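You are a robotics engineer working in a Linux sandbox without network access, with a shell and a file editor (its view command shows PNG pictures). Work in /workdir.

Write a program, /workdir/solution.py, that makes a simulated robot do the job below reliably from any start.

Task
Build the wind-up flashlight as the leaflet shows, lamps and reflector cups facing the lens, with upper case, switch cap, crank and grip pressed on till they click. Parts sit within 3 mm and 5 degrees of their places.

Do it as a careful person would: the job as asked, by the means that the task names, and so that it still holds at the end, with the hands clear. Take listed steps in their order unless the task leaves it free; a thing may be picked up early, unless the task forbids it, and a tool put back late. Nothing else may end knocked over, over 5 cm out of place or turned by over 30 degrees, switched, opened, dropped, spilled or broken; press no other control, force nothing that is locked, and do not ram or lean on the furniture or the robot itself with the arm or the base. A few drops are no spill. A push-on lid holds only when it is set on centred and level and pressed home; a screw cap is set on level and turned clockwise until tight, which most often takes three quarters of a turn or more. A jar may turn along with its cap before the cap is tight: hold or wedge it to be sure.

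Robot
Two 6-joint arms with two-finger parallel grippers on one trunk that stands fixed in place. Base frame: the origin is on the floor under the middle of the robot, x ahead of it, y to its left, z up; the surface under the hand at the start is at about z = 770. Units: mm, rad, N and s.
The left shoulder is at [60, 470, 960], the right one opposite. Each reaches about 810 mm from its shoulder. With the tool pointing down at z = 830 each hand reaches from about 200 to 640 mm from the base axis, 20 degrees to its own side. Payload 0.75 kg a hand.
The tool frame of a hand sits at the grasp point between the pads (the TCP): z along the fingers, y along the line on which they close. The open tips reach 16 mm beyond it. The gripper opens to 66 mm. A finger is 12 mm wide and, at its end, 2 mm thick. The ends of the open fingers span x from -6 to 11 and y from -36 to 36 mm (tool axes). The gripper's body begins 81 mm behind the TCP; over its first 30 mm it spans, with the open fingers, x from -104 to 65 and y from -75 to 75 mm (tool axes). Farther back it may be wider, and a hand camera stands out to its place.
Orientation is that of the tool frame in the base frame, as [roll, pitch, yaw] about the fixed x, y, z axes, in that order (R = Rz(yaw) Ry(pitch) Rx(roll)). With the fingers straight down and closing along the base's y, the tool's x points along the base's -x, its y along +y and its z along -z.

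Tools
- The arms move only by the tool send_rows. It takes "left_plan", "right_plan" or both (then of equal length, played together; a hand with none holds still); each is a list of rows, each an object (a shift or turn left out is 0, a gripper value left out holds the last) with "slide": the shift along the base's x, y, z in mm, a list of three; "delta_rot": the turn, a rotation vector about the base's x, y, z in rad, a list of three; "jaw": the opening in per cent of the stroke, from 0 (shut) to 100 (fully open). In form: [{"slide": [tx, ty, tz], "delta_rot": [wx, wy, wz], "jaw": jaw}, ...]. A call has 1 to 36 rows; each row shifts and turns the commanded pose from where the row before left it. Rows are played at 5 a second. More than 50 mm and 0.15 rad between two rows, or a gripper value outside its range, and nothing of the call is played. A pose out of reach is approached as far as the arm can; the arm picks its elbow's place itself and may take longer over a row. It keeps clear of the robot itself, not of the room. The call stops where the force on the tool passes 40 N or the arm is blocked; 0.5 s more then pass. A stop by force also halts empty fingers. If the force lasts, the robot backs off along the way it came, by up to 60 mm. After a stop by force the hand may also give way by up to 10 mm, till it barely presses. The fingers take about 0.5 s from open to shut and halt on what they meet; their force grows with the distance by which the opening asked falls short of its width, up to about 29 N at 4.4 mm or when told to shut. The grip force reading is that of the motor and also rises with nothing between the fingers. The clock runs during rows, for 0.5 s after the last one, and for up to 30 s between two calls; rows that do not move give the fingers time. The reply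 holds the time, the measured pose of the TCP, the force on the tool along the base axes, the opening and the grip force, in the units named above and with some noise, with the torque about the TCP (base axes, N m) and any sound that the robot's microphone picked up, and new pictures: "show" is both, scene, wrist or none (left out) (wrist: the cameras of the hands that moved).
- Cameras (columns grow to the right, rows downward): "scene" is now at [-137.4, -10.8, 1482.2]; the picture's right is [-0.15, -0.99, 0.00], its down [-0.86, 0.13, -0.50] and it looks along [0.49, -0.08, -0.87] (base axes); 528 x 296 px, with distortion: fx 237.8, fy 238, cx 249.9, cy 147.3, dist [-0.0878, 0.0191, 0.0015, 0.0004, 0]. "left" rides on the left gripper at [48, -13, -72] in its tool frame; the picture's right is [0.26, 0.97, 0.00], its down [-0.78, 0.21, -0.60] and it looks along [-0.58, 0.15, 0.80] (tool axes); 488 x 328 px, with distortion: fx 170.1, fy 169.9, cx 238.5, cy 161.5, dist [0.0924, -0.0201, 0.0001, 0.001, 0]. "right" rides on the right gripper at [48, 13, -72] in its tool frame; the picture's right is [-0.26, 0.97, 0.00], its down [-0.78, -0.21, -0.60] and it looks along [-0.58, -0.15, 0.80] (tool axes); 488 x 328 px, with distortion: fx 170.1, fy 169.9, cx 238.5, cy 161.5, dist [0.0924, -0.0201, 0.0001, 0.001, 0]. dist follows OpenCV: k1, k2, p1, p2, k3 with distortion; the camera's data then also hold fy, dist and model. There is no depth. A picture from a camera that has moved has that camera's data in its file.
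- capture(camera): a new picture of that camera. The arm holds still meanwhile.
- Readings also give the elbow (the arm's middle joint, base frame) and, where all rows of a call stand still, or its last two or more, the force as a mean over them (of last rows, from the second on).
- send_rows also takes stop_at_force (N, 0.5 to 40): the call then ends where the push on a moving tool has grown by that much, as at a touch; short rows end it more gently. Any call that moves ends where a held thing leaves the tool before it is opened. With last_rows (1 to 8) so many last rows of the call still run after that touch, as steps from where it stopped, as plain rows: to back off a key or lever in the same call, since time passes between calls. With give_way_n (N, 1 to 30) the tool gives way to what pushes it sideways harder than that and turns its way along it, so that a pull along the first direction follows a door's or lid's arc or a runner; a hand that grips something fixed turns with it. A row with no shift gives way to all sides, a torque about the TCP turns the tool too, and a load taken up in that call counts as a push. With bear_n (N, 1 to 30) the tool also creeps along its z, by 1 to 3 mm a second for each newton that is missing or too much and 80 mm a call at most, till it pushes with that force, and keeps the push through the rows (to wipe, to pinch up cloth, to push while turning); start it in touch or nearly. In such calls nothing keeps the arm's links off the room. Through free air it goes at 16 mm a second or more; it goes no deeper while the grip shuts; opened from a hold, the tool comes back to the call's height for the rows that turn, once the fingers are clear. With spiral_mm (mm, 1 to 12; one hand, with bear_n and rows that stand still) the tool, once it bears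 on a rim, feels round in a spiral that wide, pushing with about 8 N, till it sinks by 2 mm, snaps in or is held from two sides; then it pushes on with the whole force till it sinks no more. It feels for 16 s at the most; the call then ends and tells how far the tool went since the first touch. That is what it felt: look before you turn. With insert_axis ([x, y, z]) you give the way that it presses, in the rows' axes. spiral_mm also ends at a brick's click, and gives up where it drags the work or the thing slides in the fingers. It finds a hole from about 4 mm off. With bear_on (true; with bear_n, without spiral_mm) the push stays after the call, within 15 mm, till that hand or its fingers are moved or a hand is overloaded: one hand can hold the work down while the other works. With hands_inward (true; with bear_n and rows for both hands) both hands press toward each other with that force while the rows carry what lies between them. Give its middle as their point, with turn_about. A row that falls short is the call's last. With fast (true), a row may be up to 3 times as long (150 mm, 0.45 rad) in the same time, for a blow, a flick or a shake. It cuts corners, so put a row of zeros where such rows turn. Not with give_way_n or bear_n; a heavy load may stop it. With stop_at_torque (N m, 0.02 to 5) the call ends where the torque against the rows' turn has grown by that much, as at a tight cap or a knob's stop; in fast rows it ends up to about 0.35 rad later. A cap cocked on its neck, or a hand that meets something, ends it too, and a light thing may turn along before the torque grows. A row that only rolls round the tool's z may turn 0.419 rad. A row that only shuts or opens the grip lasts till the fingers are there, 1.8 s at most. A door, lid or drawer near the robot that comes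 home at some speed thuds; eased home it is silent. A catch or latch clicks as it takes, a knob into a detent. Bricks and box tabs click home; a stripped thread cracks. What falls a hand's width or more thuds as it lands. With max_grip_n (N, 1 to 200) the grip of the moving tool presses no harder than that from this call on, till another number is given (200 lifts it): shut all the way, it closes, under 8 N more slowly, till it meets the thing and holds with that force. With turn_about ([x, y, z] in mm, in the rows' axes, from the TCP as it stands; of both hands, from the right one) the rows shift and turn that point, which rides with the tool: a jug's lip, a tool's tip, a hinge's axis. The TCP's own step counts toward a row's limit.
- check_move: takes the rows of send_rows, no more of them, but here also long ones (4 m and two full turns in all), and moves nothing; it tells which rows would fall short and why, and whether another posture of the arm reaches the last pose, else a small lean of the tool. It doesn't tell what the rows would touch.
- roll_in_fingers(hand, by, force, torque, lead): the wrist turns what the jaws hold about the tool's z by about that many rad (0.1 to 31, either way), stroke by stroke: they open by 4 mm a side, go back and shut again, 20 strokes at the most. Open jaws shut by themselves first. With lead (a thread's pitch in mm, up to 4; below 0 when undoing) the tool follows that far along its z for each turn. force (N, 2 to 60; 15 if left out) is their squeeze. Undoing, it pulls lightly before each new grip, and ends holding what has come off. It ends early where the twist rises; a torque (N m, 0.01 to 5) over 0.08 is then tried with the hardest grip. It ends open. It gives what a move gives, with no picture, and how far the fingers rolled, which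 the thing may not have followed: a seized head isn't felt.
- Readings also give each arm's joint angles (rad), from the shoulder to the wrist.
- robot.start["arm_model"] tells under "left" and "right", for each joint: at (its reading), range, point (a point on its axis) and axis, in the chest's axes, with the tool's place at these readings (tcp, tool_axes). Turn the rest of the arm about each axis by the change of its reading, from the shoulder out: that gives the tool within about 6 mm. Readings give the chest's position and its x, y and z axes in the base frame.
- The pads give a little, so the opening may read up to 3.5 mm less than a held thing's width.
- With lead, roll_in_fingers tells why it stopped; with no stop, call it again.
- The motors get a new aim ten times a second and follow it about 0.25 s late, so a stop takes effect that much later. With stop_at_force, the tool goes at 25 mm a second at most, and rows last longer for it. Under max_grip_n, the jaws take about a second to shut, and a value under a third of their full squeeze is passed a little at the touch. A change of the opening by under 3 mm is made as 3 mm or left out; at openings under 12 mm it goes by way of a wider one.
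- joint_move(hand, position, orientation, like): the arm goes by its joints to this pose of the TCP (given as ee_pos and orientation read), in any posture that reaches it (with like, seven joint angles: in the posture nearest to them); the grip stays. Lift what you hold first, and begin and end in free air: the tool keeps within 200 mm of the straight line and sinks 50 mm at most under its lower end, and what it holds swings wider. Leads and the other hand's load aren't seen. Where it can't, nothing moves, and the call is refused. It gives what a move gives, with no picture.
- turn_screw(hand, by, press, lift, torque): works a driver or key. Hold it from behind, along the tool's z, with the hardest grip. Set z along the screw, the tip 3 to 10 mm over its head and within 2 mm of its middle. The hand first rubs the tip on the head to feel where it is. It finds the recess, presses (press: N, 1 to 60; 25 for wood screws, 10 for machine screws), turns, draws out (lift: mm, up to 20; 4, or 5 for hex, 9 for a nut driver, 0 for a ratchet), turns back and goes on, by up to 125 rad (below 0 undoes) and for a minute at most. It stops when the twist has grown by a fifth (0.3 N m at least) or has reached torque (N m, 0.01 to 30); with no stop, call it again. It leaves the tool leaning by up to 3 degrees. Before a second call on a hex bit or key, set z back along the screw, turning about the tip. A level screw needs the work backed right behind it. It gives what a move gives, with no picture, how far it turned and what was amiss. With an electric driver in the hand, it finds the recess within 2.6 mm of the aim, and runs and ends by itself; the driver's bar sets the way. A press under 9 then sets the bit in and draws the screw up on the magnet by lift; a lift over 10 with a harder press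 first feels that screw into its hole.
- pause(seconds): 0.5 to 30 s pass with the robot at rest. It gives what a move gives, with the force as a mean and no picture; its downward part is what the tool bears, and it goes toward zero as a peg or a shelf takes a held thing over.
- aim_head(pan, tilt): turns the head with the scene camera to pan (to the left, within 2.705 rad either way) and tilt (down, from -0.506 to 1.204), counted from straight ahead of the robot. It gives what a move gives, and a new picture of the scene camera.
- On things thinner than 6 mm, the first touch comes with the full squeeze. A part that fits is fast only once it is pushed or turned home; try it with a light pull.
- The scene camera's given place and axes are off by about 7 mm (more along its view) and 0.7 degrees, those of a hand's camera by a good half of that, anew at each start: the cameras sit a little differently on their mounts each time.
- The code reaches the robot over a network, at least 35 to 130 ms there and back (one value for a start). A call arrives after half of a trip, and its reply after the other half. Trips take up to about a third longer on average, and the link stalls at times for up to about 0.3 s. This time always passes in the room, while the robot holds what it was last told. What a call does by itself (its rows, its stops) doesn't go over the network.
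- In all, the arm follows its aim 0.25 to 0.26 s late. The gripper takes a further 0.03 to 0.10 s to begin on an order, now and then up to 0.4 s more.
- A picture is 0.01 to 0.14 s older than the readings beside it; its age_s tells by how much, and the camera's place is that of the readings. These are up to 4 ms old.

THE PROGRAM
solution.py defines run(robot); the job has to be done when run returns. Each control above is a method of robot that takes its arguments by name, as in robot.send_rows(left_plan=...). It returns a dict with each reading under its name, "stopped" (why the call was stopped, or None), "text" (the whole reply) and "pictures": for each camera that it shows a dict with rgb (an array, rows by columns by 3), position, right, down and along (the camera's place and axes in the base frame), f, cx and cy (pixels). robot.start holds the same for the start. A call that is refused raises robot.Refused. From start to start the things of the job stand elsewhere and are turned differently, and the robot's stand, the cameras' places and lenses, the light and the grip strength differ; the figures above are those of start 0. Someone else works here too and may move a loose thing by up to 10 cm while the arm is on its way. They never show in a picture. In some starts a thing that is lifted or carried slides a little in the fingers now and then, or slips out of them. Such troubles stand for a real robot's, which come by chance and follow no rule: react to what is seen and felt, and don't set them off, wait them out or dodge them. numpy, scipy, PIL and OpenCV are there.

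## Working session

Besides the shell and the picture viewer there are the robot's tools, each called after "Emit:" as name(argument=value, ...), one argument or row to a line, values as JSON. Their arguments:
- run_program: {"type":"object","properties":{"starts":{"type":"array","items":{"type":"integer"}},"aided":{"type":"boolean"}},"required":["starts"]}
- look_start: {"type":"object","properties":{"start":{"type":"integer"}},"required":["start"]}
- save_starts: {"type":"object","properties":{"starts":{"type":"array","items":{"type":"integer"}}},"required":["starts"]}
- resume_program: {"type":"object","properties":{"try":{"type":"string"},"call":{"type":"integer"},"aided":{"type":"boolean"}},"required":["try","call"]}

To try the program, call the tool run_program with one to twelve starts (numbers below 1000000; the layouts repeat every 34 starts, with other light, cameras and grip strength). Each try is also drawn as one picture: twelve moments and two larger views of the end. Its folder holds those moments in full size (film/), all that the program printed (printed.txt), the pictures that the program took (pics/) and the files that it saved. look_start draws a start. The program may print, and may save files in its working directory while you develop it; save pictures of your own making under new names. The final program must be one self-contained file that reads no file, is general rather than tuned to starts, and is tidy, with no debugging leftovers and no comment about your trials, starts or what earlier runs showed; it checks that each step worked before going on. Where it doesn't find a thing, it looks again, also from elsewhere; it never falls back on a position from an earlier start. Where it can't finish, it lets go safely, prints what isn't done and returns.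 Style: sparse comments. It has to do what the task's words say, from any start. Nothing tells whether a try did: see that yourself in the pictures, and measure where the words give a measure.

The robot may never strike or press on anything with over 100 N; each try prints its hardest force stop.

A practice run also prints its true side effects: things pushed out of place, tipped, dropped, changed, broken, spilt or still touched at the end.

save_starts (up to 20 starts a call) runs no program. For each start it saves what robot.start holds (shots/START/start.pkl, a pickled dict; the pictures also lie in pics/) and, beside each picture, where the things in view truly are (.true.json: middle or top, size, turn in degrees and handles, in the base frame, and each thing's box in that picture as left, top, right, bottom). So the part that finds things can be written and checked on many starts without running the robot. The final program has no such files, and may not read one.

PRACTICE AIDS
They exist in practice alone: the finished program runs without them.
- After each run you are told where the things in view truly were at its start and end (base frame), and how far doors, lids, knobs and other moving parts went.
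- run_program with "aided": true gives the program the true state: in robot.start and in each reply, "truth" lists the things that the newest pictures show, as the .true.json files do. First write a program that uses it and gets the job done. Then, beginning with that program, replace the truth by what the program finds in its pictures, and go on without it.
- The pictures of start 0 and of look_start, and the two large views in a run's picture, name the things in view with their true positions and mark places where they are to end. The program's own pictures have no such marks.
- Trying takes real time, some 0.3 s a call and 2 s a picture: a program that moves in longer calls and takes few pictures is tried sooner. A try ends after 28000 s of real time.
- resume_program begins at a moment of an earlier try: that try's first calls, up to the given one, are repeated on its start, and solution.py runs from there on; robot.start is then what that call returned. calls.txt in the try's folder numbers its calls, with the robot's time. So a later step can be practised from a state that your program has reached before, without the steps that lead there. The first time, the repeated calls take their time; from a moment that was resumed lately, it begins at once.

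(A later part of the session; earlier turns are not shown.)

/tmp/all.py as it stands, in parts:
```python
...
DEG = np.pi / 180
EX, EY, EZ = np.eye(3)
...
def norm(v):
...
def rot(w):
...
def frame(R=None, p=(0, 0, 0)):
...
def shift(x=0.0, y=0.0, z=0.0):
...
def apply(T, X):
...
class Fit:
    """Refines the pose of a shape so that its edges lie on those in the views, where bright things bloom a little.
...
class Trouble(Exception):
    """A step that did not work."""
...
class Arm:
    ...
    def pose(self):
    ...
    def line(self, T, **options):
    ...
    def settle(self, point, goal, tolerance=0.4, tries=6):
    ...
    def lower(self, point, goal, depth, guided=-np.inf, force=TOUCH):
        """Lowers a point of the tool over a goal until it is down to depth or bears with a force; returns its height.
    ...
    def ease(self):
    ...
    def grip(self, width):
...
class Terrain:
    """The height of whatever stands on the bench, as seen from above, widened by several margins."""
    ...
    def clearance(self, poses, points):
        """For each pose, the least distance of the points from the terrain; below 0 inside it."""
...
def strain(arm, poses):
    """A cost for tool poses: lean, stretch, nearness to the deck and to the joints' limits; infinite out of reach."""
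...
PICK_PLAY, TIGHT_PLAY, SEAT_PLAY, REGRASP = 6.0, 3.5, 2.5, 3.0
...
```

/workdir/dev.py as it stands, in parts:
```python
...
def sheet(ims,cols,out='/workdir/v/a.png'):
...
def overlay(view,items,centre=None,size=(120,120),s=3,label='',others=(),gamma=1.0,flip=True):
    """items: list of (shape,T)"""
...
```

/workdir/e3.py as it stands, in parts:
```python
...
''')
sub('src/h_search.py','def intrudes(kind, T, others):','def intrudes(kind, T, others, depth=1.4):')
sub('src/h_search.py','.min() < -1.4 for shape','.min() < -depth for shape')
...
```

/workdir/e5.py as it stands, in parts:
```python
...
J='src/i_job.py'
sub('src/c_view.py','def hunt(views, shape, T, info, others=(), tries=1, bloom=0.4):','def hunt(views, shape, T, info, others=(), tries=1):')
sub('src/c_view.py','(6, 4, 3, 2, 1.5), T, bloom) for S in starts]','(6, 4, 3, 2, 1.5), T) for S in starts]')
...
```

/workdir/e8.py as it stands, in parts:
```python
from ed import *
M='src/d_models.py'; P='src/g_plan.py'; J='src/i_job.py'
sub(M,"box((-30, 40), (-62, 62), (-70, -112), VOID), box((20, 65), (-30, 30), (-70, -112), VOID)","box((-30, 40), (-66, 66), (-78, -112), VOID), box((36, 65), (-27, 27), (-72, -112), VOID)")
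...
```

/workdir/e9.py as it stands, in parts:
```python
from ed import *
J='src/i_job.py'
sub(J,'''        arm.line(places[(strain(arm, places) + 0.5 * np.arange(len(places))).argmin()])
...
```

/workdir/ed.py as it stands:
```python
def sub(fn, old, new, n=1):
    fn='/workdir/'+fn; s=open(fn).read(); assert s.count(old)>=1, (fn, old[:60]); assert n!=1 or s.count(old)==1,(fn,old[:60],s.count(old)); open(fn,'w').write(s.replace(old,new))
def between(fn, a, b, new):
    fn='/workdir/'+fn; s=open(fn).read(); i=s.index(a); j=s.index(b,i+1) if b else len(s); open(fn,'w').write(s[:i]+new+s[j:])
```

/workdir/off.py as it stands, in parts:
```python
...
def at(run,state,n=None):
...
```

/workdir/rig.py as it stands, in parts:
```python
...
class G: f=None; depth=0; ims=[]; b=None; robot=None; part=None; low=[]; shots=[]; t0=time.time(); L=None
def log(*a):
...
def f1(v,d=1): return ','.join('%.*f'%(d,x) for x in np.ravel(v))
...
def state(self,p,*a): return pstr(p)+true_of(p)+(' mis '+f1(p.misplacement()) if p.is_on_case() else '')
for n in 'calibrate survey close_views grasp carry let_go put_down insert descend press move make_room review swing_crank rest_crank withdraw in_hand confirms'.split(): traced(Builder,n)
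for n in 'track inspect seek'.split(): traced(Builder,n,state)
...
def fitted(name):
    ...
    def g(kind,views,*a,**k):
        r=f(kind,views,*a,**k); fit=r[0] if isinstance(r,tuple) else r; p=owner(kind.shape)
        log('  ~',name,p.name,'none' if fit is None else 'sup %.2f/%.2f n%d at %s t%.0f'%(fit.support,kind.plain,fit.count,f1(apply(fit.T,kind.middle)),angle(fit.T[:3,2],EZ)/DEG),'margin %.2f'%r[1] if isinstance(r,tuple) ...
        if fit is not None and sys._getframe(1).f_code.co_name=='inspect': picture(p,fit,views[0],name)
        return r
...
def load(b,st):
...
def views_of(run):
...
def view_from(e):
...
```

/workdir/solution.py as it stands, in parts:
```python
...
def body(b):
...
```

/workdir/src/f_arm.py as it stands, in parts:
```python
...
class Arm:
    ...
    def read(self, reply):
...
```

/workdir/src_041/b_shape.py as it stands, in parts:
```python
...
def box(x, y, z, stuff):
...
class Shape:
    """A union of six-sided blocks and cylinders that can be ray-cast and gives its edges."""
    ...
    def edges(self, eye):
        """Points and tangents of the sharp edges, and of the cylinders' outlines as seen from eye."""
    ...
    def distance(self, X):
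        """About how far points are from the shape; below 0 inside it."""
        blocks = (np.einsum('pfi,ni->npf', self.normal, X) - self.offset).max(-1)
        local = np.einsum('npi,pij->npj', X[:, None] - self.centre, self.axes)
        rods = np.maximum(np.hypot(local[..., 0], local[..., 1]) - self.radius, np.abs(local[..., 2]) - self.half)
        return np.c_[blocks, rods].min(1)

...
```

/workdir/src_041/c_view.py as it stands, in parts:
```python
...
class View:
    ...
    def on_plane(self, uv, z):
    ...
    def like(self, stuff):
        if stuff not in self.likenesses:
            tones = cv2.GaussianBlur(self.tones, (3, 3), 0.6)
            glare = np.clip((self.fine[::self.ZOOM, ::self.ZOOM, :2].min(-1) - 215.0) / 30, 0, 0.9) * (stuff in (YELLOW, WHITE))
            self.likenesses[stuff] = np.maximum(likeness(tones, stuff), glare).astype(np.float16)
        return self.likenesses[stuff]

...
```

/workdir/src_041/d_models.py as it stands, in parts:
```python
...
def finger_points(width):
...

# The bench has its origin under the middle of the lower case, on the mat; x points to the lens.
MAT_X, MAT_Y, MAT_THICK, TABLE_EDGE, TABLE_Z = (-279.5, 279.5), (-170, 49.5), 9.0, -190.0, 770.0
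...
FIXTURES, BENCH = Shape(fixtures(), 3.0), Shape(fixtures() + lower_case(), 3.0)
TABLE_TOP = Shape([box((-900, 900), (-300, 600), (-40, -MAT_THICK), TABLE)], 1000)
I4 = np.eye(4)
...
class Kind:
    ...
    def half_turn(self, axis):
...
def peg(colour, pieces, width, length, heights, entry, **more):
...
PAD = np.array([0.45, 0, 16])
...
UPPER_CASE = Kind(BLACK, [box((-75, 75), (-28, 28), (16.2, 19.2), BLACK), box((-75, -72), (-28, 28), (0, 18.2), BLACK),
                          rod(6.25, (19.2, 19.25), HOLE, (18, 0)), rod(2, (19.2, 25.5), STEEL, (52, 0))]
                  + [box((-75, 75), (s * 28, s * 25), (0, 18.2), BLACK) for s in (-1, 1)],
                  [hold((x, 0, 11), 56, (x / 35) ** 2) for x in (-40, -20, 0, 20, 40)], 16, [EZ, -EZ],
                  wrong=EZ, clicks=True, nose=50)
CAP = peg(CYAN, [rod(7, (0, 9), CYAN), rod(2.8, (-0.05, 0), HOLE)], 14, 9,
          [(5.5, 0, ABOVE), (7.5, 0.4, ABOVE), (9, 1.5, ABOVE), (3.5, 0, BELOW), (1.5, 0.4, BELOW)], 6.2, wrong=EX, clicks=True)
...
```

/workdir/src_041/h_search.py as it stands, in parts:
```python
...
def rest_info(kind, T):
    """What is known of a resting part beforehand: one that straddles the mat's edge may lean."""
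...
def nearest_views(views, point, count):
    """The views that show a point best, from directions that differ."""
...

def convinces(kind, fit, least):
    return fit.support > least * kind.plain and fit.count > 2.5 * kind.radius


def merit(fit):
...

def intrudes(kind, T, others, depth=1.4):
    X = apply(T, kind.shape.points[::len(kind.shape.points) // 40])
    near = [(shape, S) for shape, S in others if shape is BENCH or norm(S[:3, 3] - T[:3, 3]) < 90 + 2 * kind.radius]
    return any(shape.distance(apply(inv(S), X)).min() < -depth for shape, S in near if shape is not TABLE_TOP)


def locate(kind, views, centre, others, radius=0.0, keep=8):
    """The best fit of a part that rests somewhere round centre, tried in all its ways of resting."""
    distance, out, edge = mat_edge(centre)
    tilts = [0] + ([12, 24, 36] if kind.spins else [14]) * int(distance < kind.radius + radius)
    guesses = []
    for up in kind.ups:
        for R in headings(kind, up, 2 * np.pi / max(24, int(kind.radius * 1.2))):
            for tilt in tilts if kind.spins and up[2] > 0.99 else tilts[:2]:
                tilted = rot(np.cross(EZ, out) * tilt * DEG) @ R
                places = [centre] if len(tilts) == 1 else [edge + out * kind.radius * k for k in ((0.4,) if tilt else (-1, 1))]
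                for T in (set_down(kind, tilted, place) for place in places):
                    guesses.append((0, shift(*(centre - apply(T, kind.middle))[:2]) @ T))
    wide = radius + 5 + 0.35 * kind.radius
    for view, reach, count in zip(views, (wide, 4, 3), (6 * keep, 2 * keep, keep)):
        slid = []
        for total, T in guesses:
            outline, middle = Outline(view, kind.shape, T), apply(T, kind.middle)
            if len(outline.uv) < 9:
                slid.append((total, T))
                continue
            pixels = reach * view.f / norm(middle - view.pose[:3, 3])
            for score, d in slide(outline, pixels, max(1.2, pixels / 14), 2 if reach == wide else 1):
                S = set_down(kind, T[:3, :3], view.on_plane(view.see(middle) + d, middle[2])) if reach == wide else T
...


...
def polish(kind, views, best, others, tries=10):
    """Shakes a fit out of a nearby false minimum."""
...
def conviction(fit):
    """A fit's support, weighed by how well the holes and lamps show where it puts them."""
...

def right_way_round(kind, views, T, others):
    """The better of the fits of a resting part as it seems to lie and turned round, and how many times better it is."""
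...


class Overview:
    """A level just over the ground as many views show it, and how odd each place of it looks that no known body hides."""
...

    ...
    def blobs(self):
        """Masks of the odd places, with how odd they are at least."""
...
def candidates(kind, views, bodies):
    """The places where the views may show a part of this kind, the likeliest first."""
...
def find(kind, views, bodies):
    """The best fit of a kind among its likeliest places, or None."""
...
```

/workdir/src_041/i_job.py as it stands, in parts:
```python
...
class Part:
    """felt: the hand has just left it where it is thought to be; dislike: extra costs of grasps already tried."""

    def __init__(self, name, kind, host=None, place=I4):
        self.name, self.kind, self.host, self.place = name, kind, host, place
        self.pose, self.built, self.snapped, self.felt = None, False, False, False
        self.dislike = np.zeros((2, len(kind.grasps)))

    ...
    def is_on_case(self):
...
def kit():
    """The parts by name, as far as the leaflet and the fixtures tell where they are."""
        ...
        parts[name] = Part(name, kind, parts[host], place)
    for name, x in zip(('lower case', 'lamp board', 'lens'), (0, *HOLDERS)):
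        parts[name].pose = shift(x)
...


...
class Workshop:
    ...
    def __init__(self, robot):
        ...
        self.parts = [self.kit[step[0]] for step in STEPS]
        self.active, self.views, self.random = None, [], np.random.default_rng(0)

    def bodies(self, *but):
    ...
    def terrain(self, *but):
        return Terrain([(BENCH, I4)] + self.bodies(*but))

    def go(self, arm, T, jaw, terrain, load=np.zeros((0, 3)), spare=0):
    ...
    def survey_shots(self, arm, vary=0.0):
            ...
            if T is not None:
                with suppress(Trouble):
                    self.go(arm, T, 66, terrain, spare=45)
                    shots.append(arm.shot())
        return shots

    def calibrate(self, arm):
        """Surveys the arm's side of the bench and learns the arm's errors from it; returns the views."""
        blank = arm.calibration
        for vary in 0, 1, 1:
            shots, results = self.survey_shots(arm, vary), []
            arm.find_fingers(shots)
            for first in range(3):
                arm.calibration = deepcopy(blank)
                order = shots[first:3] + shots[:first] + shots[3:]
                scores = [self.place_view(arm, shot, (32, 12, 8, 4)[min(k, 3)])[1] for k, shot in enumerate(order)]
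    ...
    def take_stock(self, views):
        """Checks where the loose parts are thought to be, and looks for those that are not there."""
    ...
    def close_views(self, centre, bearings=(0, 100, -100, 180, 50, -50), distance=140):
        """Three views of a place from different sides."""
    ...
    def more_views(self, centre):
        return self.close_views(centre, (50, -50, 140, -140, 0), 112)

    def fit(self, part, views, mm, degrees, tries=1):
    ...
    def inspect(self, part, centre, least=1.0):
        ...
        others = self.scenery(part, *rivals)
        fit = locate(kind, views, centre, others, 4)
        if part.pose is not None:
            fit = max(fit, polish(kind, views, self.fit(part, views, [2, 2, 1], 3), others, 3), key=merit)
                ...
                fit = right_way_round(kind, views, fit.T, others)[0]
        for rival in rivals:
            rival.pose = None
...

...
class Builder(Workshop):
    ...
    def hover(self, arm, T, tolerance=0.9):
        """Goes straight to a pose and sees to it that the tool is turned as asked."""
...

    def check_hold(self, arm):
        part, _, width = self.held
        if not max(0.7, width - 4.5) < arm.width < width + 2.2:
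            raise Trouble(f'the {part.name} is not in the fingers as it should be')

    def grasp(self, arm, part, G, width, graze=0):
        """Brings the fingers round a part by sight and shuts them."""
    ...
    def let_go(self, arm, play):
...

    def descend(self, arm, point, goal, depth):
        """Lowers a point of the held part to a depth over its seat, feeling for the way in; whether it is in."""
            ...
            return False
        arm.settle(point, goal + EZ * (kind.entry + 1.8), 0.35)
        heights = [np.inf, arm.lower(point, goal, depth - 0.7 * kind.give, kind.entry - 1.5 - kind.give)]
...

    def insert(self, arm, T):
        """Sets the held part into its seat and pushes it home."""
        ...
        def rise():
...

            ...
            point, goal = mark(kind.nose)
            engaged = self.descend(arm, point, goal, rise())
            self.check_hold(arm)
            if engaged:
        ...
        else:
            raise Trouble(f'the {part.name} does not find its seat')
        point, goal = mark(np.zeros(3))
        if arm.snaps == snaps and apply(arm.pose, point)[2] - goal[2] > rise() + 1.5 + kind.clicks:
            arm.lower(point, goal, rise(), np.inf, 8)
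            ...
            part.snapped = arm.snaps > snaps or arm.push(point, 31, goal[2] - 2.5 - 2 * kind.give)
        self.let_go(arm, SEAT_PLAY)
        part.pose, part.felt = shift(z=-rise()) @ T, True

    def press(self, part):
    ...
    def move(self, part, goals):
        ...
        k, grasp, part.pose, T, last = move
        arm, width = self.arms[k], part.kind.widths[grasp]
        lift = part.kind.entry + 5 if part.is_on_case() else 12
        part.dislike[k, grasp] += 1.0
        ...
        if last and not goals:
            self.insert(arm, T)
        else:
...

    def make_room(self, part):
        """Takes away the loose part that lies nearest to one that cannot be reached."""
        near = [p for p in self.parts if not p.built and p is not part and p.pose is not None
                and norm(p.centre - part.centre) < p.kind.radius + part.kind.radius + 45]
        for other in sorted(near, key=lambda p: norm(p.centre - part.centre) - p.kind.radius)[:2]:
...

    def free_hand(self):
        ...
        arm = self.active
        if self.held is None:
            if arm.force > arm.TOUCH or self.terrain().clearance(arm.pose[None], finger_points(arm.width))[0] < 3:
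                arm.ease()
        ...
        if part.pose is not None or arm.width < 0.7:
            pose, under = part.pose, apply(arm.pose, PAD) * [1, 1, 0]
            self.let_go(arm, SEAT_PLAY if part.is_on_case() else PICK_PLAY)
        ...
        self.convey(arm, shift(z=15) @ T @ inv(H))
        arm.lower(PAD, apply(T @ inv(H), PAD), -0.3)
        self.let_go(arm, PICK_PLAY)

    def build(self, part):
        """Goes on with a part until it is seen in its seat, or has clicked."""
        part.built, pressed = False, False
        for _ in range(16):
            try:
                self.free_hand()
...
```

```bash
cd /workdir; cp -r src src_ctx13a; cat > e10.py <<'EOF'
from ed import *
sub('src/b_shape.py','''        rods = np.maximum(np.hypot(local[..., 0], local[..., 1]) - self.radius, np.abs(local[..., 2]) - self.half)
''','''        out = np.hypot(local[..., 0], local[..., 1])
        rods = np.max([out - self.radius, np.where(self.bore > 0, self.bore - out, -np.inf), np.abs(local[..., 2]) - self.half], 0)
''')
sub('src/h_search.py','''def convinces(kind, fit, least):
    return fit.support > least * kind.plain and fit.count > 2.5 * kind.radius
''','''def convinces(kind, fit, least):
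    """Whether a fit shows a loose part; a wrong fit of the upper case still meets many of its long edges."""
    return fit.support > least * (0.26 if kind is UPPER_CASE else kind.plain) and fit.count > 2.5 * kind.radius
''')
between('src/h_search.py','def intrudes(','def locate(','''def intrudes(kind, T, others, depth=1.4):
    """Whether a part at T would take up the room of another body."""
    own = kind.shape.points[::len(kind.shape.points) // 40]
    for shape, S in others:
        if shape is BENCH or shape is not TABLE_TOP and norm(S[:3, 3] - T[:3, 3]) < 90 + 2 * kind.radius:
            theirs = apply(inv(T) @ S, shape.points)
            theirs = theirs[(np.abs(theirs - kind.middle) < kind.size / 2).all(1)]
            solid = UPPER_BULK if shape is UPPER_CASE.shape else shape
            if solid.distance(apply(inv(S) @ T, own)).min() < -depth or (kind.shape.distance(theirs) < -depth - 1.5).any():
                return True
    return False


''')
between('src/h_search.py','def right_way_round(','class Overview','''def right_way_round(kind, views, T, others, odds):
    """The likelier of the fits of a resting part as it seems to lie and turned round, and the log odds for it."""
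    fits = [polish(kind, views, Fit(views, kind.shape, S, rest_info(kind, S), others, (3, 2, 1.5)), others, 4)
            for S in (T, T @ kind.half_turn(kind.wrong))]
    odds += np.log(conviction(fits[0]) / conviction(fits[1]))
    return fits[int(odds < 0)], abs(odds)


''')
sub('src/d_models.py','''CAP = peg(''','''UPPER_BULK = Shape([box((-75, 75), (-28, 28), (0, 19.2), VOID)], 1000)
CAP = peg(''')

J='src/i_job.py'
sub(J,'''    """felt: the hand has just left it where it is thought to be; dislike: extra costs of grasps already tried."""
''','''    """felt: the hand has just left it where it is thought to be; odds: the log odds that it is that way round;
    dislike: extra costs of grasps already tried."""
''')
sub(J,'''        self.pose, self.built, self.snapped, self.felt = None, False, False, False
''','''        self.pose, self.built, self.snapped, self.felt, self.odds = None, False, False, False, 0.0
''')
sub(J,'''        self.active, self.views, self.random = None, [], np.random.default_rng(0)
''','''        self.active, self.views, self.strays, self.random = None, [], [], np.random.default_rng(0)
''')
sub(J,'''        return Terrain([(BENCH, I4)] + self.bodies(*but))
''','''        return Terrain([(BENCH, I4)] + self.bodies(*but) + self.strays)
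''')
sub(J,'''        return self.close_views(centre, (50, -50, 140, -140, 0), 112)
''','''        with suppress(Trouble):
            return self.close_views(centre, (50, -50, 140, -140, 0), 112)
        return []

    def is_free(self, kind, T):
        """Looks whether anything unknown lies where a part is to be put down, and keeps that in mind."""
        known = len(self.strays)
        with suppress(Trouble):
            for mask, _ in Overview(self.close_views(apply(T, kind.middle)), self.bodies()).blobs():
                cells = Overview.CELLS[mask]
                if (np.abs(apply(inv(T), cells) - kind.middle) < kind.size / 2 + 10).all(1).any():
                    self.strays.append((Shape([box(*zip(cells.min(0), cells.max(0) + 25 * EZ), VOID)], 1000), I4))
        return len(self.strays) == known
''')
between(J,'''        fit = locate(kind, views, centre, others, 4)
''','''        for rival in rivals:''','''        fit, stayed = locate(kind, views, centre, others, 4), False
        if part.pose is not None:
            fit = max(fit, polish(kind, views, self.fit(part, views, [2, 2, 1], 3), others, 3), key=merit)
            stayed = part.felt and norm(apply(fit.T, kind.middle) - part.centre) < 6
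        loose = [p for p in self.parts if not p.built]
        if not convinces(kind, fit, 0.6 if stayed else least) or intrudes(kind, fit.T, self.bodies(*loose)):
            return False
        if kind.wrong is not None:
            T, end = fit.T, kind.wrong[::-1]
            odds = part.odds * np.round(end @ T[:3, :3].T @ part.pose[:3, :3] @ end) if stayed else 0.0
            fit, part.odds = right_way_round(kind, views, T, others, odds)
            if part.odds < 0.14:
                fit, part.odds = right_way_round(kind, views + self.more_views(apply(T, kind.middle)), T, others, odds)
''')
sub(J,'''    def check_hold(self, arm):
        part, _, width = self.held
        if not max(0.7, width - 4.5) < arm.width < width + 2.2:
            raise Trouble(f'the {part.name} is not in the fingers as it should be')
''','''    def holds(self, arm):
        return max(0.7, self.held[2] - 4.5) < arm.width < self.held[2] + 2.2

    def check_hold(self, arm):
        if not self.holds(arm):
            raise Trouble(f'the {self.held[0].name} is not in the fingers as it should be')
''')
between(J,'''    def descend(self''','''        arm.settle(point, goal + EZ * (kind.entry + 1.8), 0.35)''','''    def hook_over(self, arm, point, goal, depth):
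        """Lowers the upper case tilted, so that its low wall shoves the loose plates clear of the other; whether it is in."""
        level = arm.pose

        def tilted(side, y, z):
            R = rot(EX * side * 8 * DEG) @ level[:3, :3]
            return frame(R, goal + (0, side * y, z) - R @ point)

        sides = np.array([1, -1, 0])
        costs = strain(arm, np.array([tilted(side, 0, 12) for side in sides])) + [2, 2, 0] * self.random.random(3) + [0, 0, 12]
        side = sides[costs.argmin()]
        self.hover(arm, tilted(side, -2.5, 26))
        arm.settle(point, goal + (0, -2.5 * side, 21), 0.5)
        arm.lower(point, goal - 2.5 * side * EY, 15)
        arm.settle(point, goal + (0, 2.4 * side, 14.8), 0.6, 3)
        if arm.lower(point, goal + 2.2 * side * EY, 8.5) > 10.5:
            return False
        arm.line(tilted(0, 0, 7.5))
        arm.settle(point, goal + 6.5 * EZ, 0.6, 3)
        return arm.lower(point, goal, depth) < 5

    def descend(self, arm, point, goal, depth):
        """Lowers a point of the held part to a depth over its seat, feeling for the way in; whether it is in."""
        kind, snaps = self.held[0].kind, arm.snaps
        caught = max(min(kind.entry - 2 - kind.give, 0.62 * kind.entry), depth + 1)
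        if kind.aside.any():
            arm.settle(point, goal + 0.7 * kind.aside + EZ * (kind.entry + 1.5), 1.0, 3)
''')
sub(J,'''            engaged = self.descend(arm, point, goal, rise())
''','''            engaged = (self.hook_over if kind is UPPER_CASE else self.descend)(arm, point, goal, rise())
''')
sub(J,'''        else:
            raise Trouble(f'the {part.name} does not find its seat')
''','''        else:
            part.odds -= 1.2 * kind.spins
            raise Trouble(f'the {part.name} does not find its seat')
''')
sub(J,'''        self.let_go(arm, SEAT_PLAY)
        part.pose, part.felt = shift(z=-rise()) @ T, True
''','''        part.felt = self.holds(arm) and norm(apply(arm.pose, point) - goal - EZ * rise()) < 9
        self.let_go(arm, SEAT_PLAY)
        part.pose = shift(z=-rise()) @ T
''')
between(J,'''        arm, width = self.arms[k], part.kind.widths[grasp]
''','''            self.insert(arm, T)''','''        arm, width, to_seat = self.arms[k], part.kind.widths[grasp], last and not goals
        if not to_seat and not self.is_free(part.kind, T):
            return True
        part.dislike[k, grasp] += 1.0
        part.dislike[k, part.kind.widths == width] += 0.7
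        self.grasp(arm, part, part.kind.grasps[grasp], width, graze)
        start, part.felt = apply(arm.pose, PAD), False
        arm.rise(max(part.kind.entry + 5, 12) if part.is_on_case() else 12)
        if not self.holds(arm):
            if arm.width > 0.7:
                arm.lower(PAD, start, 2)
            raise Trouble(f'the {part.name} has slipped')
        part.pose = None
        if to_seat:
''')
between(J,'''        if self.held is None:
            if arm.force''','''            pose, under''','''        near = self.terrain().clearance(arm.pose[None], finger_points(arm.width))[0] < 3
        if self.held is None:
            if near or arm.force > arm.TOUCH:
                arm.ease()
                arm.rise(25)
            return
        part, H, width = self.held
        arm.grip(0)
        if part.pose is not None or arm.width < 0.7 or near and not self.holds(arm):
''')
sub(J,'''        arm.lower(PAD, apply(T @ inv(H), PAD), -0.3)
        self.let_go(arm, PICK_PLAY)

    def build(self, part):
        """Goes on with a part until it is seen in its seat, or has clicked."""
        part.built, pressed = False, False
''','''        arm.lower(PAD, apply(T @ inv(H), PAD), -0.3)
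        part.felt = self.holds(arm)
        self.let_go(arm, PICK_PLAY)

    def build(self, part):
        """Goes on with a part until it is seen in its seat, or has clicked."""
        part.built, pressed, self.strays = False, False, []
''')
sub('rig.py',"insert descend press","insert descend hook_over is_free press")
sub('rig.py',"'margin %.2f'%r[1]","'odds %.2f'%r[1]")
EOF
python e10.py; cat dev.py | head -30; cat src/*.py > /tmp/all.py; python lint.py /tmp/all.py
```

```text
import glob,pickle,sys,time
for _f in sorted(glob.glob('/workdir/src/*.py')):
    exec(compile(open(_f).read(),_f,'exec'))
np.set_printoptions(suppress=True,linewidth=200,precision=2)
def sheet(ims,cols,out='/workdir/v/a.png'):
    H=max(i.shape[0] for i in ims); W=max(i.shape[1] for i in ims)
    o=np.zeros((H*((len(ims)+cols-1)//cols),W*min(cols,len(ims)),3),np.uint8)
    for k,i in enumerate(ims): o[k//cols*H:k//cols*H+i.shape[0],k%cols*W:k%cols*W+i.shape[1]]=i
    cv2.imwrite(out,o[...,::-1])
def overlay(view,items,centre=None,size=(120,120),s=3,label='',others=(),gamma=1.0,flip=True):
    """items: list of (shape,T)"""
    outs=[Outline(view,sh,T,[b for k,b in enumerate(items) if k!=i]+list(others)) for i,(sh,T) in enumerate(items)]
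    if centre is None:
        uv=outs[0].uv; centre=(uv.min(0)+uv.max(0))/2 if len(uv) else view.c
    x0=np.array(centre)-np.array(size)/2
    g=np.stack(np.meshgrid(np.arange(int(size[0]*s)),np.arange(int(size[1]*s))),-1)/s+x0
    im=(255*(np.clip(view.sample(g),0,255)/255)**gamma).astype(np.uint8)
    for k,o in enumerate(outs):
        for u,b in zip(o.uv,o.border):
            p=np.rint((u-x0)*s).astype(int)
            if 0<=p[0]<im.shape[1] and 0<=p[1]<im.shape[0]:
                im[p[1]:p[1]+(1 if s<4 else 2),p[0]:p[0]+(1 if s<4 else 2)]=[(0,255,0) if b else (0,255,255),(255,0,255),(255,255,0),(255,255,255)][k%4]
    im=im[::-1,::-1].copy() if flip else im
    cv2.putText(im,label,(3,13),0,0.45,(255,255,255),1)
    return im
def bundle(make,P,items,rounds=((4,1),(3,1),(2,1),(1.5,1),(1.5,1)),fixed=(),sig=3.0,step=1.5137,verbose=True,crease=0.5):
    """items: list of dict(views,T,info,[prior],[others],[kw]); make(p,**kw)->pieces. Refines P and each T"""
    names=[k for k in P if k not in fixed]; P=dict(P); P0=dict(P)
    def mk(P,kw): return Shape(make(type('o',(),P),**kw),step)
    for it in items: it.setdefault('prior',it['T'])
unused ['run'] []
long [533, 626, 1081]
```

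```bash
cd /workdir; cat > e10.py <<'EOF'
from ed import *
J='src/i_job.py'
sub(J,'''        loose = [p for p in self.parts if not p.built]
        if not convinces(kind, fit, 0.6 if stayed else least) or intrudes(kind, fit.T, self.bodies(*loose)):
''','''        doubted = [p for p in self.parts if not p.built and p.kind is not UPPER_CASE]
        if not convinces(kind, fit, 0.6 if stayed else least) or intrudes(kind, fit.T, self.bodies(part, *doubted)):
''')
EOF
python e10.py; cat > t64.py <<'EOF'
from off import *
import re
# survey re-run on 120, and false alarms of is_free
run=sys.argv[1]
b=at(run,'s0'); G.b=b
for p in b.parts:
    p.pose=None
for name,x in zip(('lamp board','lens'),HOLDERS): b.kit[name].pose=shift(x)
st=pickle.load(open('/workdir/runs/%s/s0.pkl'%run.replace('_','_start'),'rb'))
V=[view_from(e) for n,e in b.V.items() if n<=st['calls']]
print(len(V),[n for n in b.V if n<=st['calls']])
G.f=sys.stdout; G.L=st['L']; t=time.time()
b.take_stock(V); print(time.time()-t)
EOF
python t64.py 041_120 | cut -c1-140
```

```text
2 [21, 40]
   0 > take_stock .
   0    ~ take_stock lamp board sup 0.29/0.15 n120 d -0.3,0.4,0.1,0.1,0.2,0.1 at 134.8,0.4,15.6 t0.3 
   0    ~ take_stock lens sup 0.59/0.33 n61 d -0.1,0.1,0.1,-0.1,0.4,0.4 at 194.9,0.1,15.6 t0.4 
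   0    ~ locate upper case sup 0.45/0.18 n264 at -0.4,-110.4,13.3 t0 
   0    ~ find upper case sup 0.45/0.18 n264 at -0.4,-110.4,13.3 t0 
   0    ~ locate drive gear sup 0.04/0.15 n91 at -138.5,-74.4,10.9 t124 
   0    ~ locate drive gear sup 0.06/0.15 n55 at -50.0,77.2,1.9 t124 
   0    ~ locate drive gear sup 0.06/0.15 n91 at -195.9,33.2,10.9 t124 
   0    ~ locate drive gear sup 0.05/0.15 n114 at 192.1,-67.8,10.9 t124 
   0    ~ find drive gear none 
   0    ~ locate middle gear sup 0.33/0.15 n115 at -132.9,-69.1,7.0 t0 
   0    ~ find middle gear sup 0.33/0.15 n115 at -132.9,-69.1,7.0 t0 
   0    ~ locate first cell sup 0.32/0.15 n48 at -235.3,33.4,10.5 t0 
   0    ~ find first cell sup 0.32/0.15 n48 at -235.3,33.4,10.5 t0 
   0    ~ locate first cell sup 0.09/0.15 n65 at -2.9,-162.7,8.6 t97 
   0    ~ locate first cell sup 0.04/0.15 n56 at 68.8,-126.5,10.5 t0 
   0    ~ locate first cell sup 0.09/0.15 n36 at 66.4,-89.0,10.5 t180 
   0    ~ locate first cell sup 0.07/0.15 n35 at -52.1,67.4,-1.5 t90 
   0    ~ find first cell none 
   0    ~ locate switch cap sup 0.46/0.15 n49 at -2.4,-159.0,4.6 t0 
   0    ~ find switch cap sup 0.46/0.15 n49 at -2.4,-159.0,4.6 t0 
   0    ~ locate small gear sup 0.60/0.26 n93 at -194.1,27.4,9.0 t0 
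   0    ~ find small gear sup 0.60/0.26 n93 at -194.1,27.4,9.0 t0 
   0    ~ locate crank sup 0.14/0.24 n164 at 173.9,-63.2,6.9 t90 
   0    ~ locate crank sup 0.18/0.24 n81 at -32.3,102.6,-1.4 t173 
   0    ~ locate crank sup 0.09/0.24 n169 at 349.6,76.1,-1.4 t173 
   0    ~ locate crank sup 0.17/0.24 n38 at 56.7,-107.3,6.9 t90 
   0    ~ find crank none 
   0    ~ locate grip sup 0.18/0.18 n8 at -43.1,47.5,7.2 t90 
   0    ~ locate grip sup 0.00/0.18 n0 at 56.1,-106.5,7.3 t90 
   0    ~ locate grip sup 0.09/0.18 n31 at 47.3,-80.3,7.3 t90 
   0    ~ locate grip sup 0.13/0.18 n54 at 336.6,91.7,-1.7 t90 
   0    ~ find grip none 
   0    ~ locate dynamo sup 0.21/0.21 n55 at 68.7,-98.8,12.0 t90 
   0    ~ locate dynamo sup 0.31/0.21 n64 at -69.8,59.2,13.4 t7 
   0    ~ locate dynamo sup 0.17/0.21 n85 at 340.3,92.0,3.0 t90 
   0    ~ locate dynamo sup 0.22/0.21 n88 at 195.2,-61.1,12.0 t90 
   0    ~ find dynamo sup 0.31/0.21 n64 at -69.8,59.2,13.4 t7 
   0    ~ locate reflector sup 0.68/0.32 n203 at 182.8,-66.3,15.8 t4 
   0    ~ find reflector sup 0.68/0.32 n203 at 182.8,-66.3,15.8 t4 
   0 < take_stock - 
        dynamo@-69.8,59.2,13.4 t7   was -61.0,65.0,3.0
        first cell@-235.3,33.4,10.5 t0   was -193.0,-78.0,10.0
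        second cell@None   was -235.0,33.0,10.0
        small gear@-194.1,27.4,9.0 t0   was -194.0,27.0,9.0
        middle gear@-132.9,-69.1,7.0 t0   was -133.0,-69.0,7.0
        drive gear@None   was -123.0,-163.0,13.0
        lamp board@135.1,0.0,15.5 t0   was 135.0,0.0,15.0
        reflector@182.8,-66.3,15.8 t4   was 183.0,-65.0,15.0
        lens@195.0,0.0,15.5 t0   was 195.0,0.0,15.0
        upper case@-0.4,-110.4,13.3 t0   was -0.0,-110.0,13.0
        switch cap@-2.4,-159.0,4.6 t0   was -3.0,-159.0,4.0
        crank@None   was 261.0,-128.0,7.0
        grip@None   was 143.0,-156.0,7.0
35.469380617141724
```

```bash
cd /workdir; cat > t64.py <<'EOF'
from off import *
run=sys.argv[1]
b=at(run,'s0'); G.b=b
for p in b.parts: p.pose=None
for name,x in zip(('lamp board','lens'),HOLDERS): b.kit[name].pose=shift(x)
st=pickle.load(open('/workdir/runs/%s/s0.pkl'%run.replace('_','_start'),'rb'))
E={}
for e in views_of(run.replace('_','_start')):
    if e['n']<=st['calls']: E[e['arm'],tuple(e['shot'][1])]=e
V=[view_from(e) for e in E.values()]
print(len(V))
if len(sys.argv)>2:
    o=Overview(V,b.bodies()); im=np.uint8(np.clip(np.exp(o.tones[...,:1])*np.dstack([np.exp(o.tones[...,1]),np.ones_like(o.odd),np.exp(o.tones[...,2])]),0,255))
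    od=np.uint8(np.dstack([o.odd]*3)*255)
    for m,l in o.blobs(): od[m]=od[m]*np.array([1,0.5,0.5] if l>.7 else [.5,.5,1])
    sheet([cv2.resize(x[::-1],None,fx=3,fy=3) for x in (im,od)],1); sys.exit()
G.f=sys.stdout; G.L=st['L']; t=time.time()
b.take_stock(V); print(time.time()-t)
EOF
python t64.py 041_120 | grep -v "~ locate\|~ take" | cut -c1-140; python t64.py 041_120 x
```

```text
18
   0 > take_stock .
   0    ~ find upper case sup 0.53/0.18 n912 at 0.3,-110.3,13.4 t0 
   0    ~ find drive gear none 
   0    ~ find middle gear sup 0.31/0.15 n334 at -133.3,-69.3,7.2 t0 
   0    ~ find first cell sup 0.29/0.15 n129 at -235.2,33.1,10.5 t0 
   0    ~ find first cell sup 0.31/0.15 n99 at -192.9,-78.4,10.5 t0 
   0    ~ find switch cap sup 0.51/0.15 n105 at -2.7,-159.3,4.5 t0 
   0    ~ find small gear sup 0.52/0.26 n266 at -193.9,26.9,9.5 t0 
   0    ~ find crank sup 0.52/0.24 n382 at 261.6,-127.5,7.6 t74 
   0    ~ find grip sup 0.33/0.18 n159 at 143.8,-156.3,7.7 t90 
   0    ~ find dynamo sup 0.31/0.21 n182 at -61.3,65.0,3.0 t0 
   0    ~ find reflector sup 0.52/0.32 n521 at 183.1,-64.9,15.5 t0 
   0 < take_stock - 
        dynamo@-61.3,65.0,3.0 t0   was -61.0,65.0,3.0
        first cell@-235.2,33.1,10.5 t0   was -193.0,-78.0,10.0
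        second cell@-192.9,-78.4,10.5 t0   was -235.0,33.0,10.0
        small gear@-193.9,26.9,9.5 t0   was -194.0,27.0,9.0
        middle gear@-133.3,-69.3,7.2 t0   was -133.0,-69.0,7.0
        drive gear@None   was -123.0,-163.0,13.0
        lamp board@135.1,0.0,15.5 t0   was 135.0,0.0,15.0
        reflector@183.1,-64.9,15.5 t0   was 183.0,-65.0,15.0
        lens@195.0,0.0,15.5 t0   was 195.0,0.0,15.0
        upper case@0.3,-110.3,13.4 t0   was -0.0,-110.0,13.0
        switch cap@-2.7,-159.3,4.5 t0   was -3.0,-159.0,4.0
        crank@261.6,-127.5,7.6 t74   was 261.0,-128.0,7.0
        grip@143.8,-156.3,7.7 t90   was 143.0,-156.0,7.0
36.06314444541931
18
```

View /workdir/v/a.png

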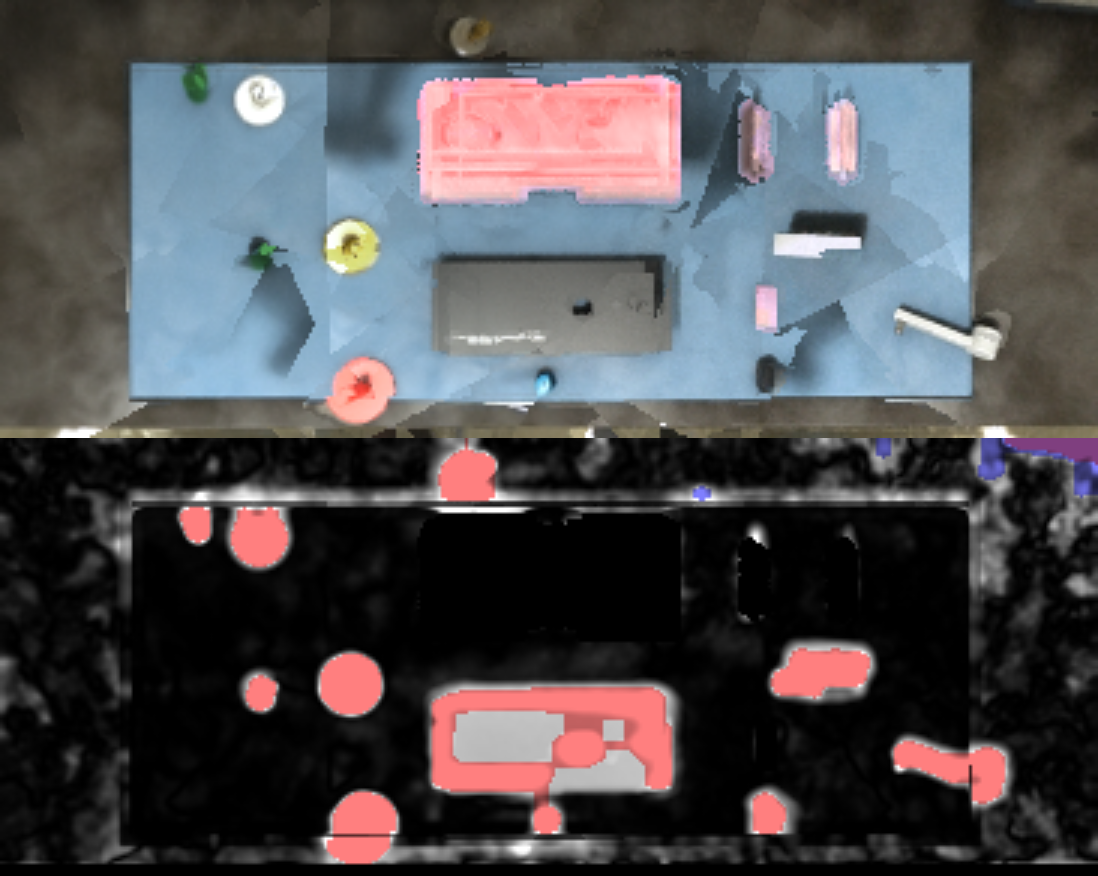

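```bash
cd /workdir; cat > t65.py <<'EOF'
exec(open('t64.py').read().split('if len(sys.argv)>2')[0])
G.f=sys.stdout
kind=b.kit['drive gear'].kind
b.kit['upper case'].pose=pickle.load(open('/workdir/runs/041_start120/s0.pkl','rb'))['parts'][10][0]
c=candidates(kind,V,b.bodies()); print(np.array(c[:4]))
near=nearest_views(V,c[0],3); print([v.pose[:3,3] for v in near])
oth=[(BENCH,I4),(TABLE_TOP,I4)]+b.bodies()
f=dev.locate(kind,near,c[0],oth,12)
T=shift(-123,-163,0); g=Fit(near,kind.shape,T,rest_info(kind,T),oth); print(g.support,g.count,g.T[:3,3],intrudes(kind,g.T,oth),intrudes(kind,T,oth))
sheet([overlay(v,[(kind.shape,x.T)],v.see(c[0]),(90,90),3,gamma=.8) for x in (f,g) for v in near],3)
EOF
python t65.py 041_120
```

```text
18
[[-124.99 -165.45   12.75]
 [ -56.     74.      3.75]
 [-194.     29.     12.75]
 [-133.    -69.     12.75]]
[array([-129.64,  -99.39,  193.86]), array([ -37.41, -128.89,  195.42]), array([ -11.02, -100.46,  185.98])]
   0   ~ locate drive gear sup 0.05/0.15 n322 at -122.9,-170.8,8.4 t112 
0.18981156757048487 398.9525654865356 [-122.5  -162.75    1.12] False False
```

View /workdir/v/a.png

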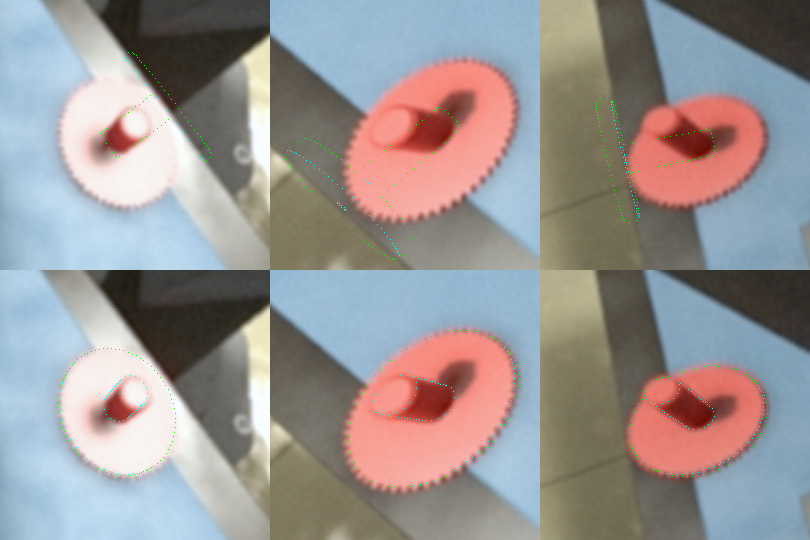

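```bash
cd /workdir; python - <<'EOF'
from ed import *
sub('src/c_view.py',"(stuff in (YELLOW, WHITE))","(stuff in (YELLOW, WHITE, RED))")
EOF
python t65.py 041_120; cat > t66.py <<'EOF'
from off import *
# false alarms of is_free: blobs in close views that no known body explains
for run in sys.argv[1:]:
    b=at(run,'s0'); E=[e for e in views_of(run.replace('_','_start')) if e['n']>45]
    out=[]; k=0
    while k<len(E)-2 and len(out)<14:
        t=E[k:k+3]
        if all(e['held'] is None and e['shot'][2]>60 for e in t) and t[2]['n']-t[0]['n']<=5:
            V=[view_from(e) for e in t]; bodies=[(p.kind.shape,T) for p,(T,_) in zip(b.kit.values(),t[2]['parts']) if T is not None and p.name!='lower case']
            c=np.mean([v.on_plane(v.c+[0,0],0) for v in V],0)
            o=Overview(V,bodies); bl=[]
            for m,l in o.blobs():
                X=o.CELLS[m]; X=X[X[:,2]==0]
                if len(X) and np.linalg.norm(X[:,:2]-c[:2],axis=1).min()<110: bl.append('%s/%d'%(f1(X.mean(0)[:2],0),len(X)))
            out.append('%d:%s'%(t[0]['n'],' '.join(bl))); k+=3
        else: k+=1
    print(run,' | '.join(out))
EOF
python t66.py 041_107 041_108 041_112 041_106 041_115
```

```text
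18
[[-124.99 -165.45   12.75]
 [ -56.     74.      3.75]
 [-194.     29.     12.75]
 [-133.    -69.     12.75]]
[array([-129.64,  -99.39,  193.86]), array([ -37.41, -128.89,  195.42]), array([ -11.02, -100.46,  185.98])]
   0   ~ locate drive gear sup 0.27/0.15 n401 at -122.4,-162.6,13.7 t1 
0.2642939408272442 397.78846024130553 [-122.68 -162.85    0.82] False False
041_107 83:-22,-76/239 0,40/62 -74,44/19 -36,-86/488 -0,41/97 -64,46/53 32,47/10 | 90: | 130:48,-76/127 | 137:129,-156/35 99,-134/89 108,-147/314 24,-150/17 | 175:3,-76/116 65,-76/52 30,44/17 23,44/52 | 182: | 228:-36,-76/107 3,38/22 4,-74/352 -2,41/112 | 234: | 281:5,-75/278 -5,41/40 | 287: | 339:16,-75/180 16,46/20 51,47/12 | 346:57,-76/82 | 396:-23,-76/210 3,38/34 77,46/24 | 421:
041_108 84:25,-74/232 4,40/90 | 91: | 128: | 173:27,-74/165 -1,41/79 -39,47/20 45,48/8 | 181: | 219: | 261:23,-76/112 28,-75/232 3,40/81 75,44/22 | 269: | 313:-17,-74/22 37,-76/42 -2,38/27 -72,44/27 13,-74/215 0,40/92 | 319:-52,47/53 | 364:9,-74/72 63,-74/22 1,41/46 | 371: | 422:-27,-76/237 -4,38/30 -3,41/81 74,48/6 | 429:
041_112 85:53,-76/92 2,40/104 -73,44/22 | 92: | 131:-228,-168/5 -227,-168/7 -113,-126/22 | 169:-1,37/69 -0,40/117 | 176: | 220:-5,-76/182 3,40/113 73,44/22 | 228: | 269:33,-76/172 1,39/90 -66,44/57 | 276:-192,-127/330 | 283:-193,-126/359 | 325:47,-76/132 -3,39/65 | 331:-68,-76/17 -58,-75/60 | 379:37,-74/52 | 387:67,-92/220 155,-41/60
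041_106 96:-39,-75/186 -49,-89/409 -39,48/38 | 103: | 152:25,-76/202 31,48/8 76,48/9 | 159:-28,-60/1428 | 199:-8,-55/1138 | 206: | 247:-19,-57/1297 1,40/126 -68,47/18 | 253: | 294:-30,-56/1145 1,40/122 -49,47/12 | 300:-84,-72/457 -41,-61/1290 | 352:-21,-59/1403 18,44/17 14,40/45 | 359:102,-84/17 4,-62/605 169,-39/113 68,14/17 74,48/6 63,47/32 | 400:-23,-58/1119 4,38/17 72,47/14 | 407:182,-43/61
041_115 87:-14,-92/37 1,-90/227 -105,29/45 | 94:-63,-20/34 -62,22/30 -68,47/22 | 135:12,41/48 | 142: | 180:47,-89/154 | 187: | 227:-27,-92/32 16,-90/67 -5,40/69 16,-89/294 -3,41/127 40,47/10 | 234: | 277:5,-91/132 62,-88/37 5,41/75 70,48/6 -1,42/144 70,47/14 | 284: | 330:25,-90/52 68,-88/27 10,38/17 59,-88/231 10,42/62 | 337:79,-87/104 137,-77/59 61,47/39 | 393:-13,-91/119 70,-88/57 64,-87/119 -4,40/61 | 417:
```

```bash
cd /workdir; python - <<'EOF'
from ed import *
J='src/i_job.py'
sub(J,'''        """Takes away the loose part that lies nearest to one that cannot be reached."""
''','''        """Takes away the loose part that lies nearest to one that cannot be reached."""
        self.strays = []
''')
sub(J,"if not to_seat and not self.is_free(part.kind, T):","if not to_seat and len(self.strays) < 4 and not self.is_free(part.kind, T):")
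EOF
grep -n "locate upper" runs/041_start106/log.txt | cut -c1-100; cat > t67.py <<'EOF'
from off import *
n=int(sys.argv[1])
b=at('041_106','s9',n); G.b=b; G.f=sys.stdout
V=[view_from(e) for k,e in b.V.items() if n-5<k<=n]; print(len(V))
p=b.kit['upper case']; p.pose=None
dev.find(p.kind,V,b.bodies())
EOF
python t67.py $(grep "locate upper" runs/041_start106/log.txt | sed -n 2p | awk '{print $1}')
```

```text
91:  40    ~ locate upper case sup 0.44/0.18 n943 at 0.7,-110.4,13.3 t0 
1169: 530     ~ locate upper case sup 0.18/0.18 n1196 at 16.5,-78.5,13.5 t0 
2
   0   ~ locate upper case sup 0.31/0.18 n904 at -19.5,-79.1,13.4 t0 
   0   ~ find upper case sup 0.31/0.18 n904 at -19.5,-79.1,13.4 t0 
```

```bash
cd /workdir; printf "import sys; sys.path.insert(0,'/workdir'); import rig\ndef run(robot): rig.start(robot)\n" > solution.py; cat src/*.py > /tmp/all.py; python lint.py /tmp/all.py; rm -rf src_044; cp -r src src_044; df -h /workdir | tail -1
```

```text
unused ['run'] []
long [533, 626, 1081]
/dev/vda        252G  7.1G   75G   9% /
```

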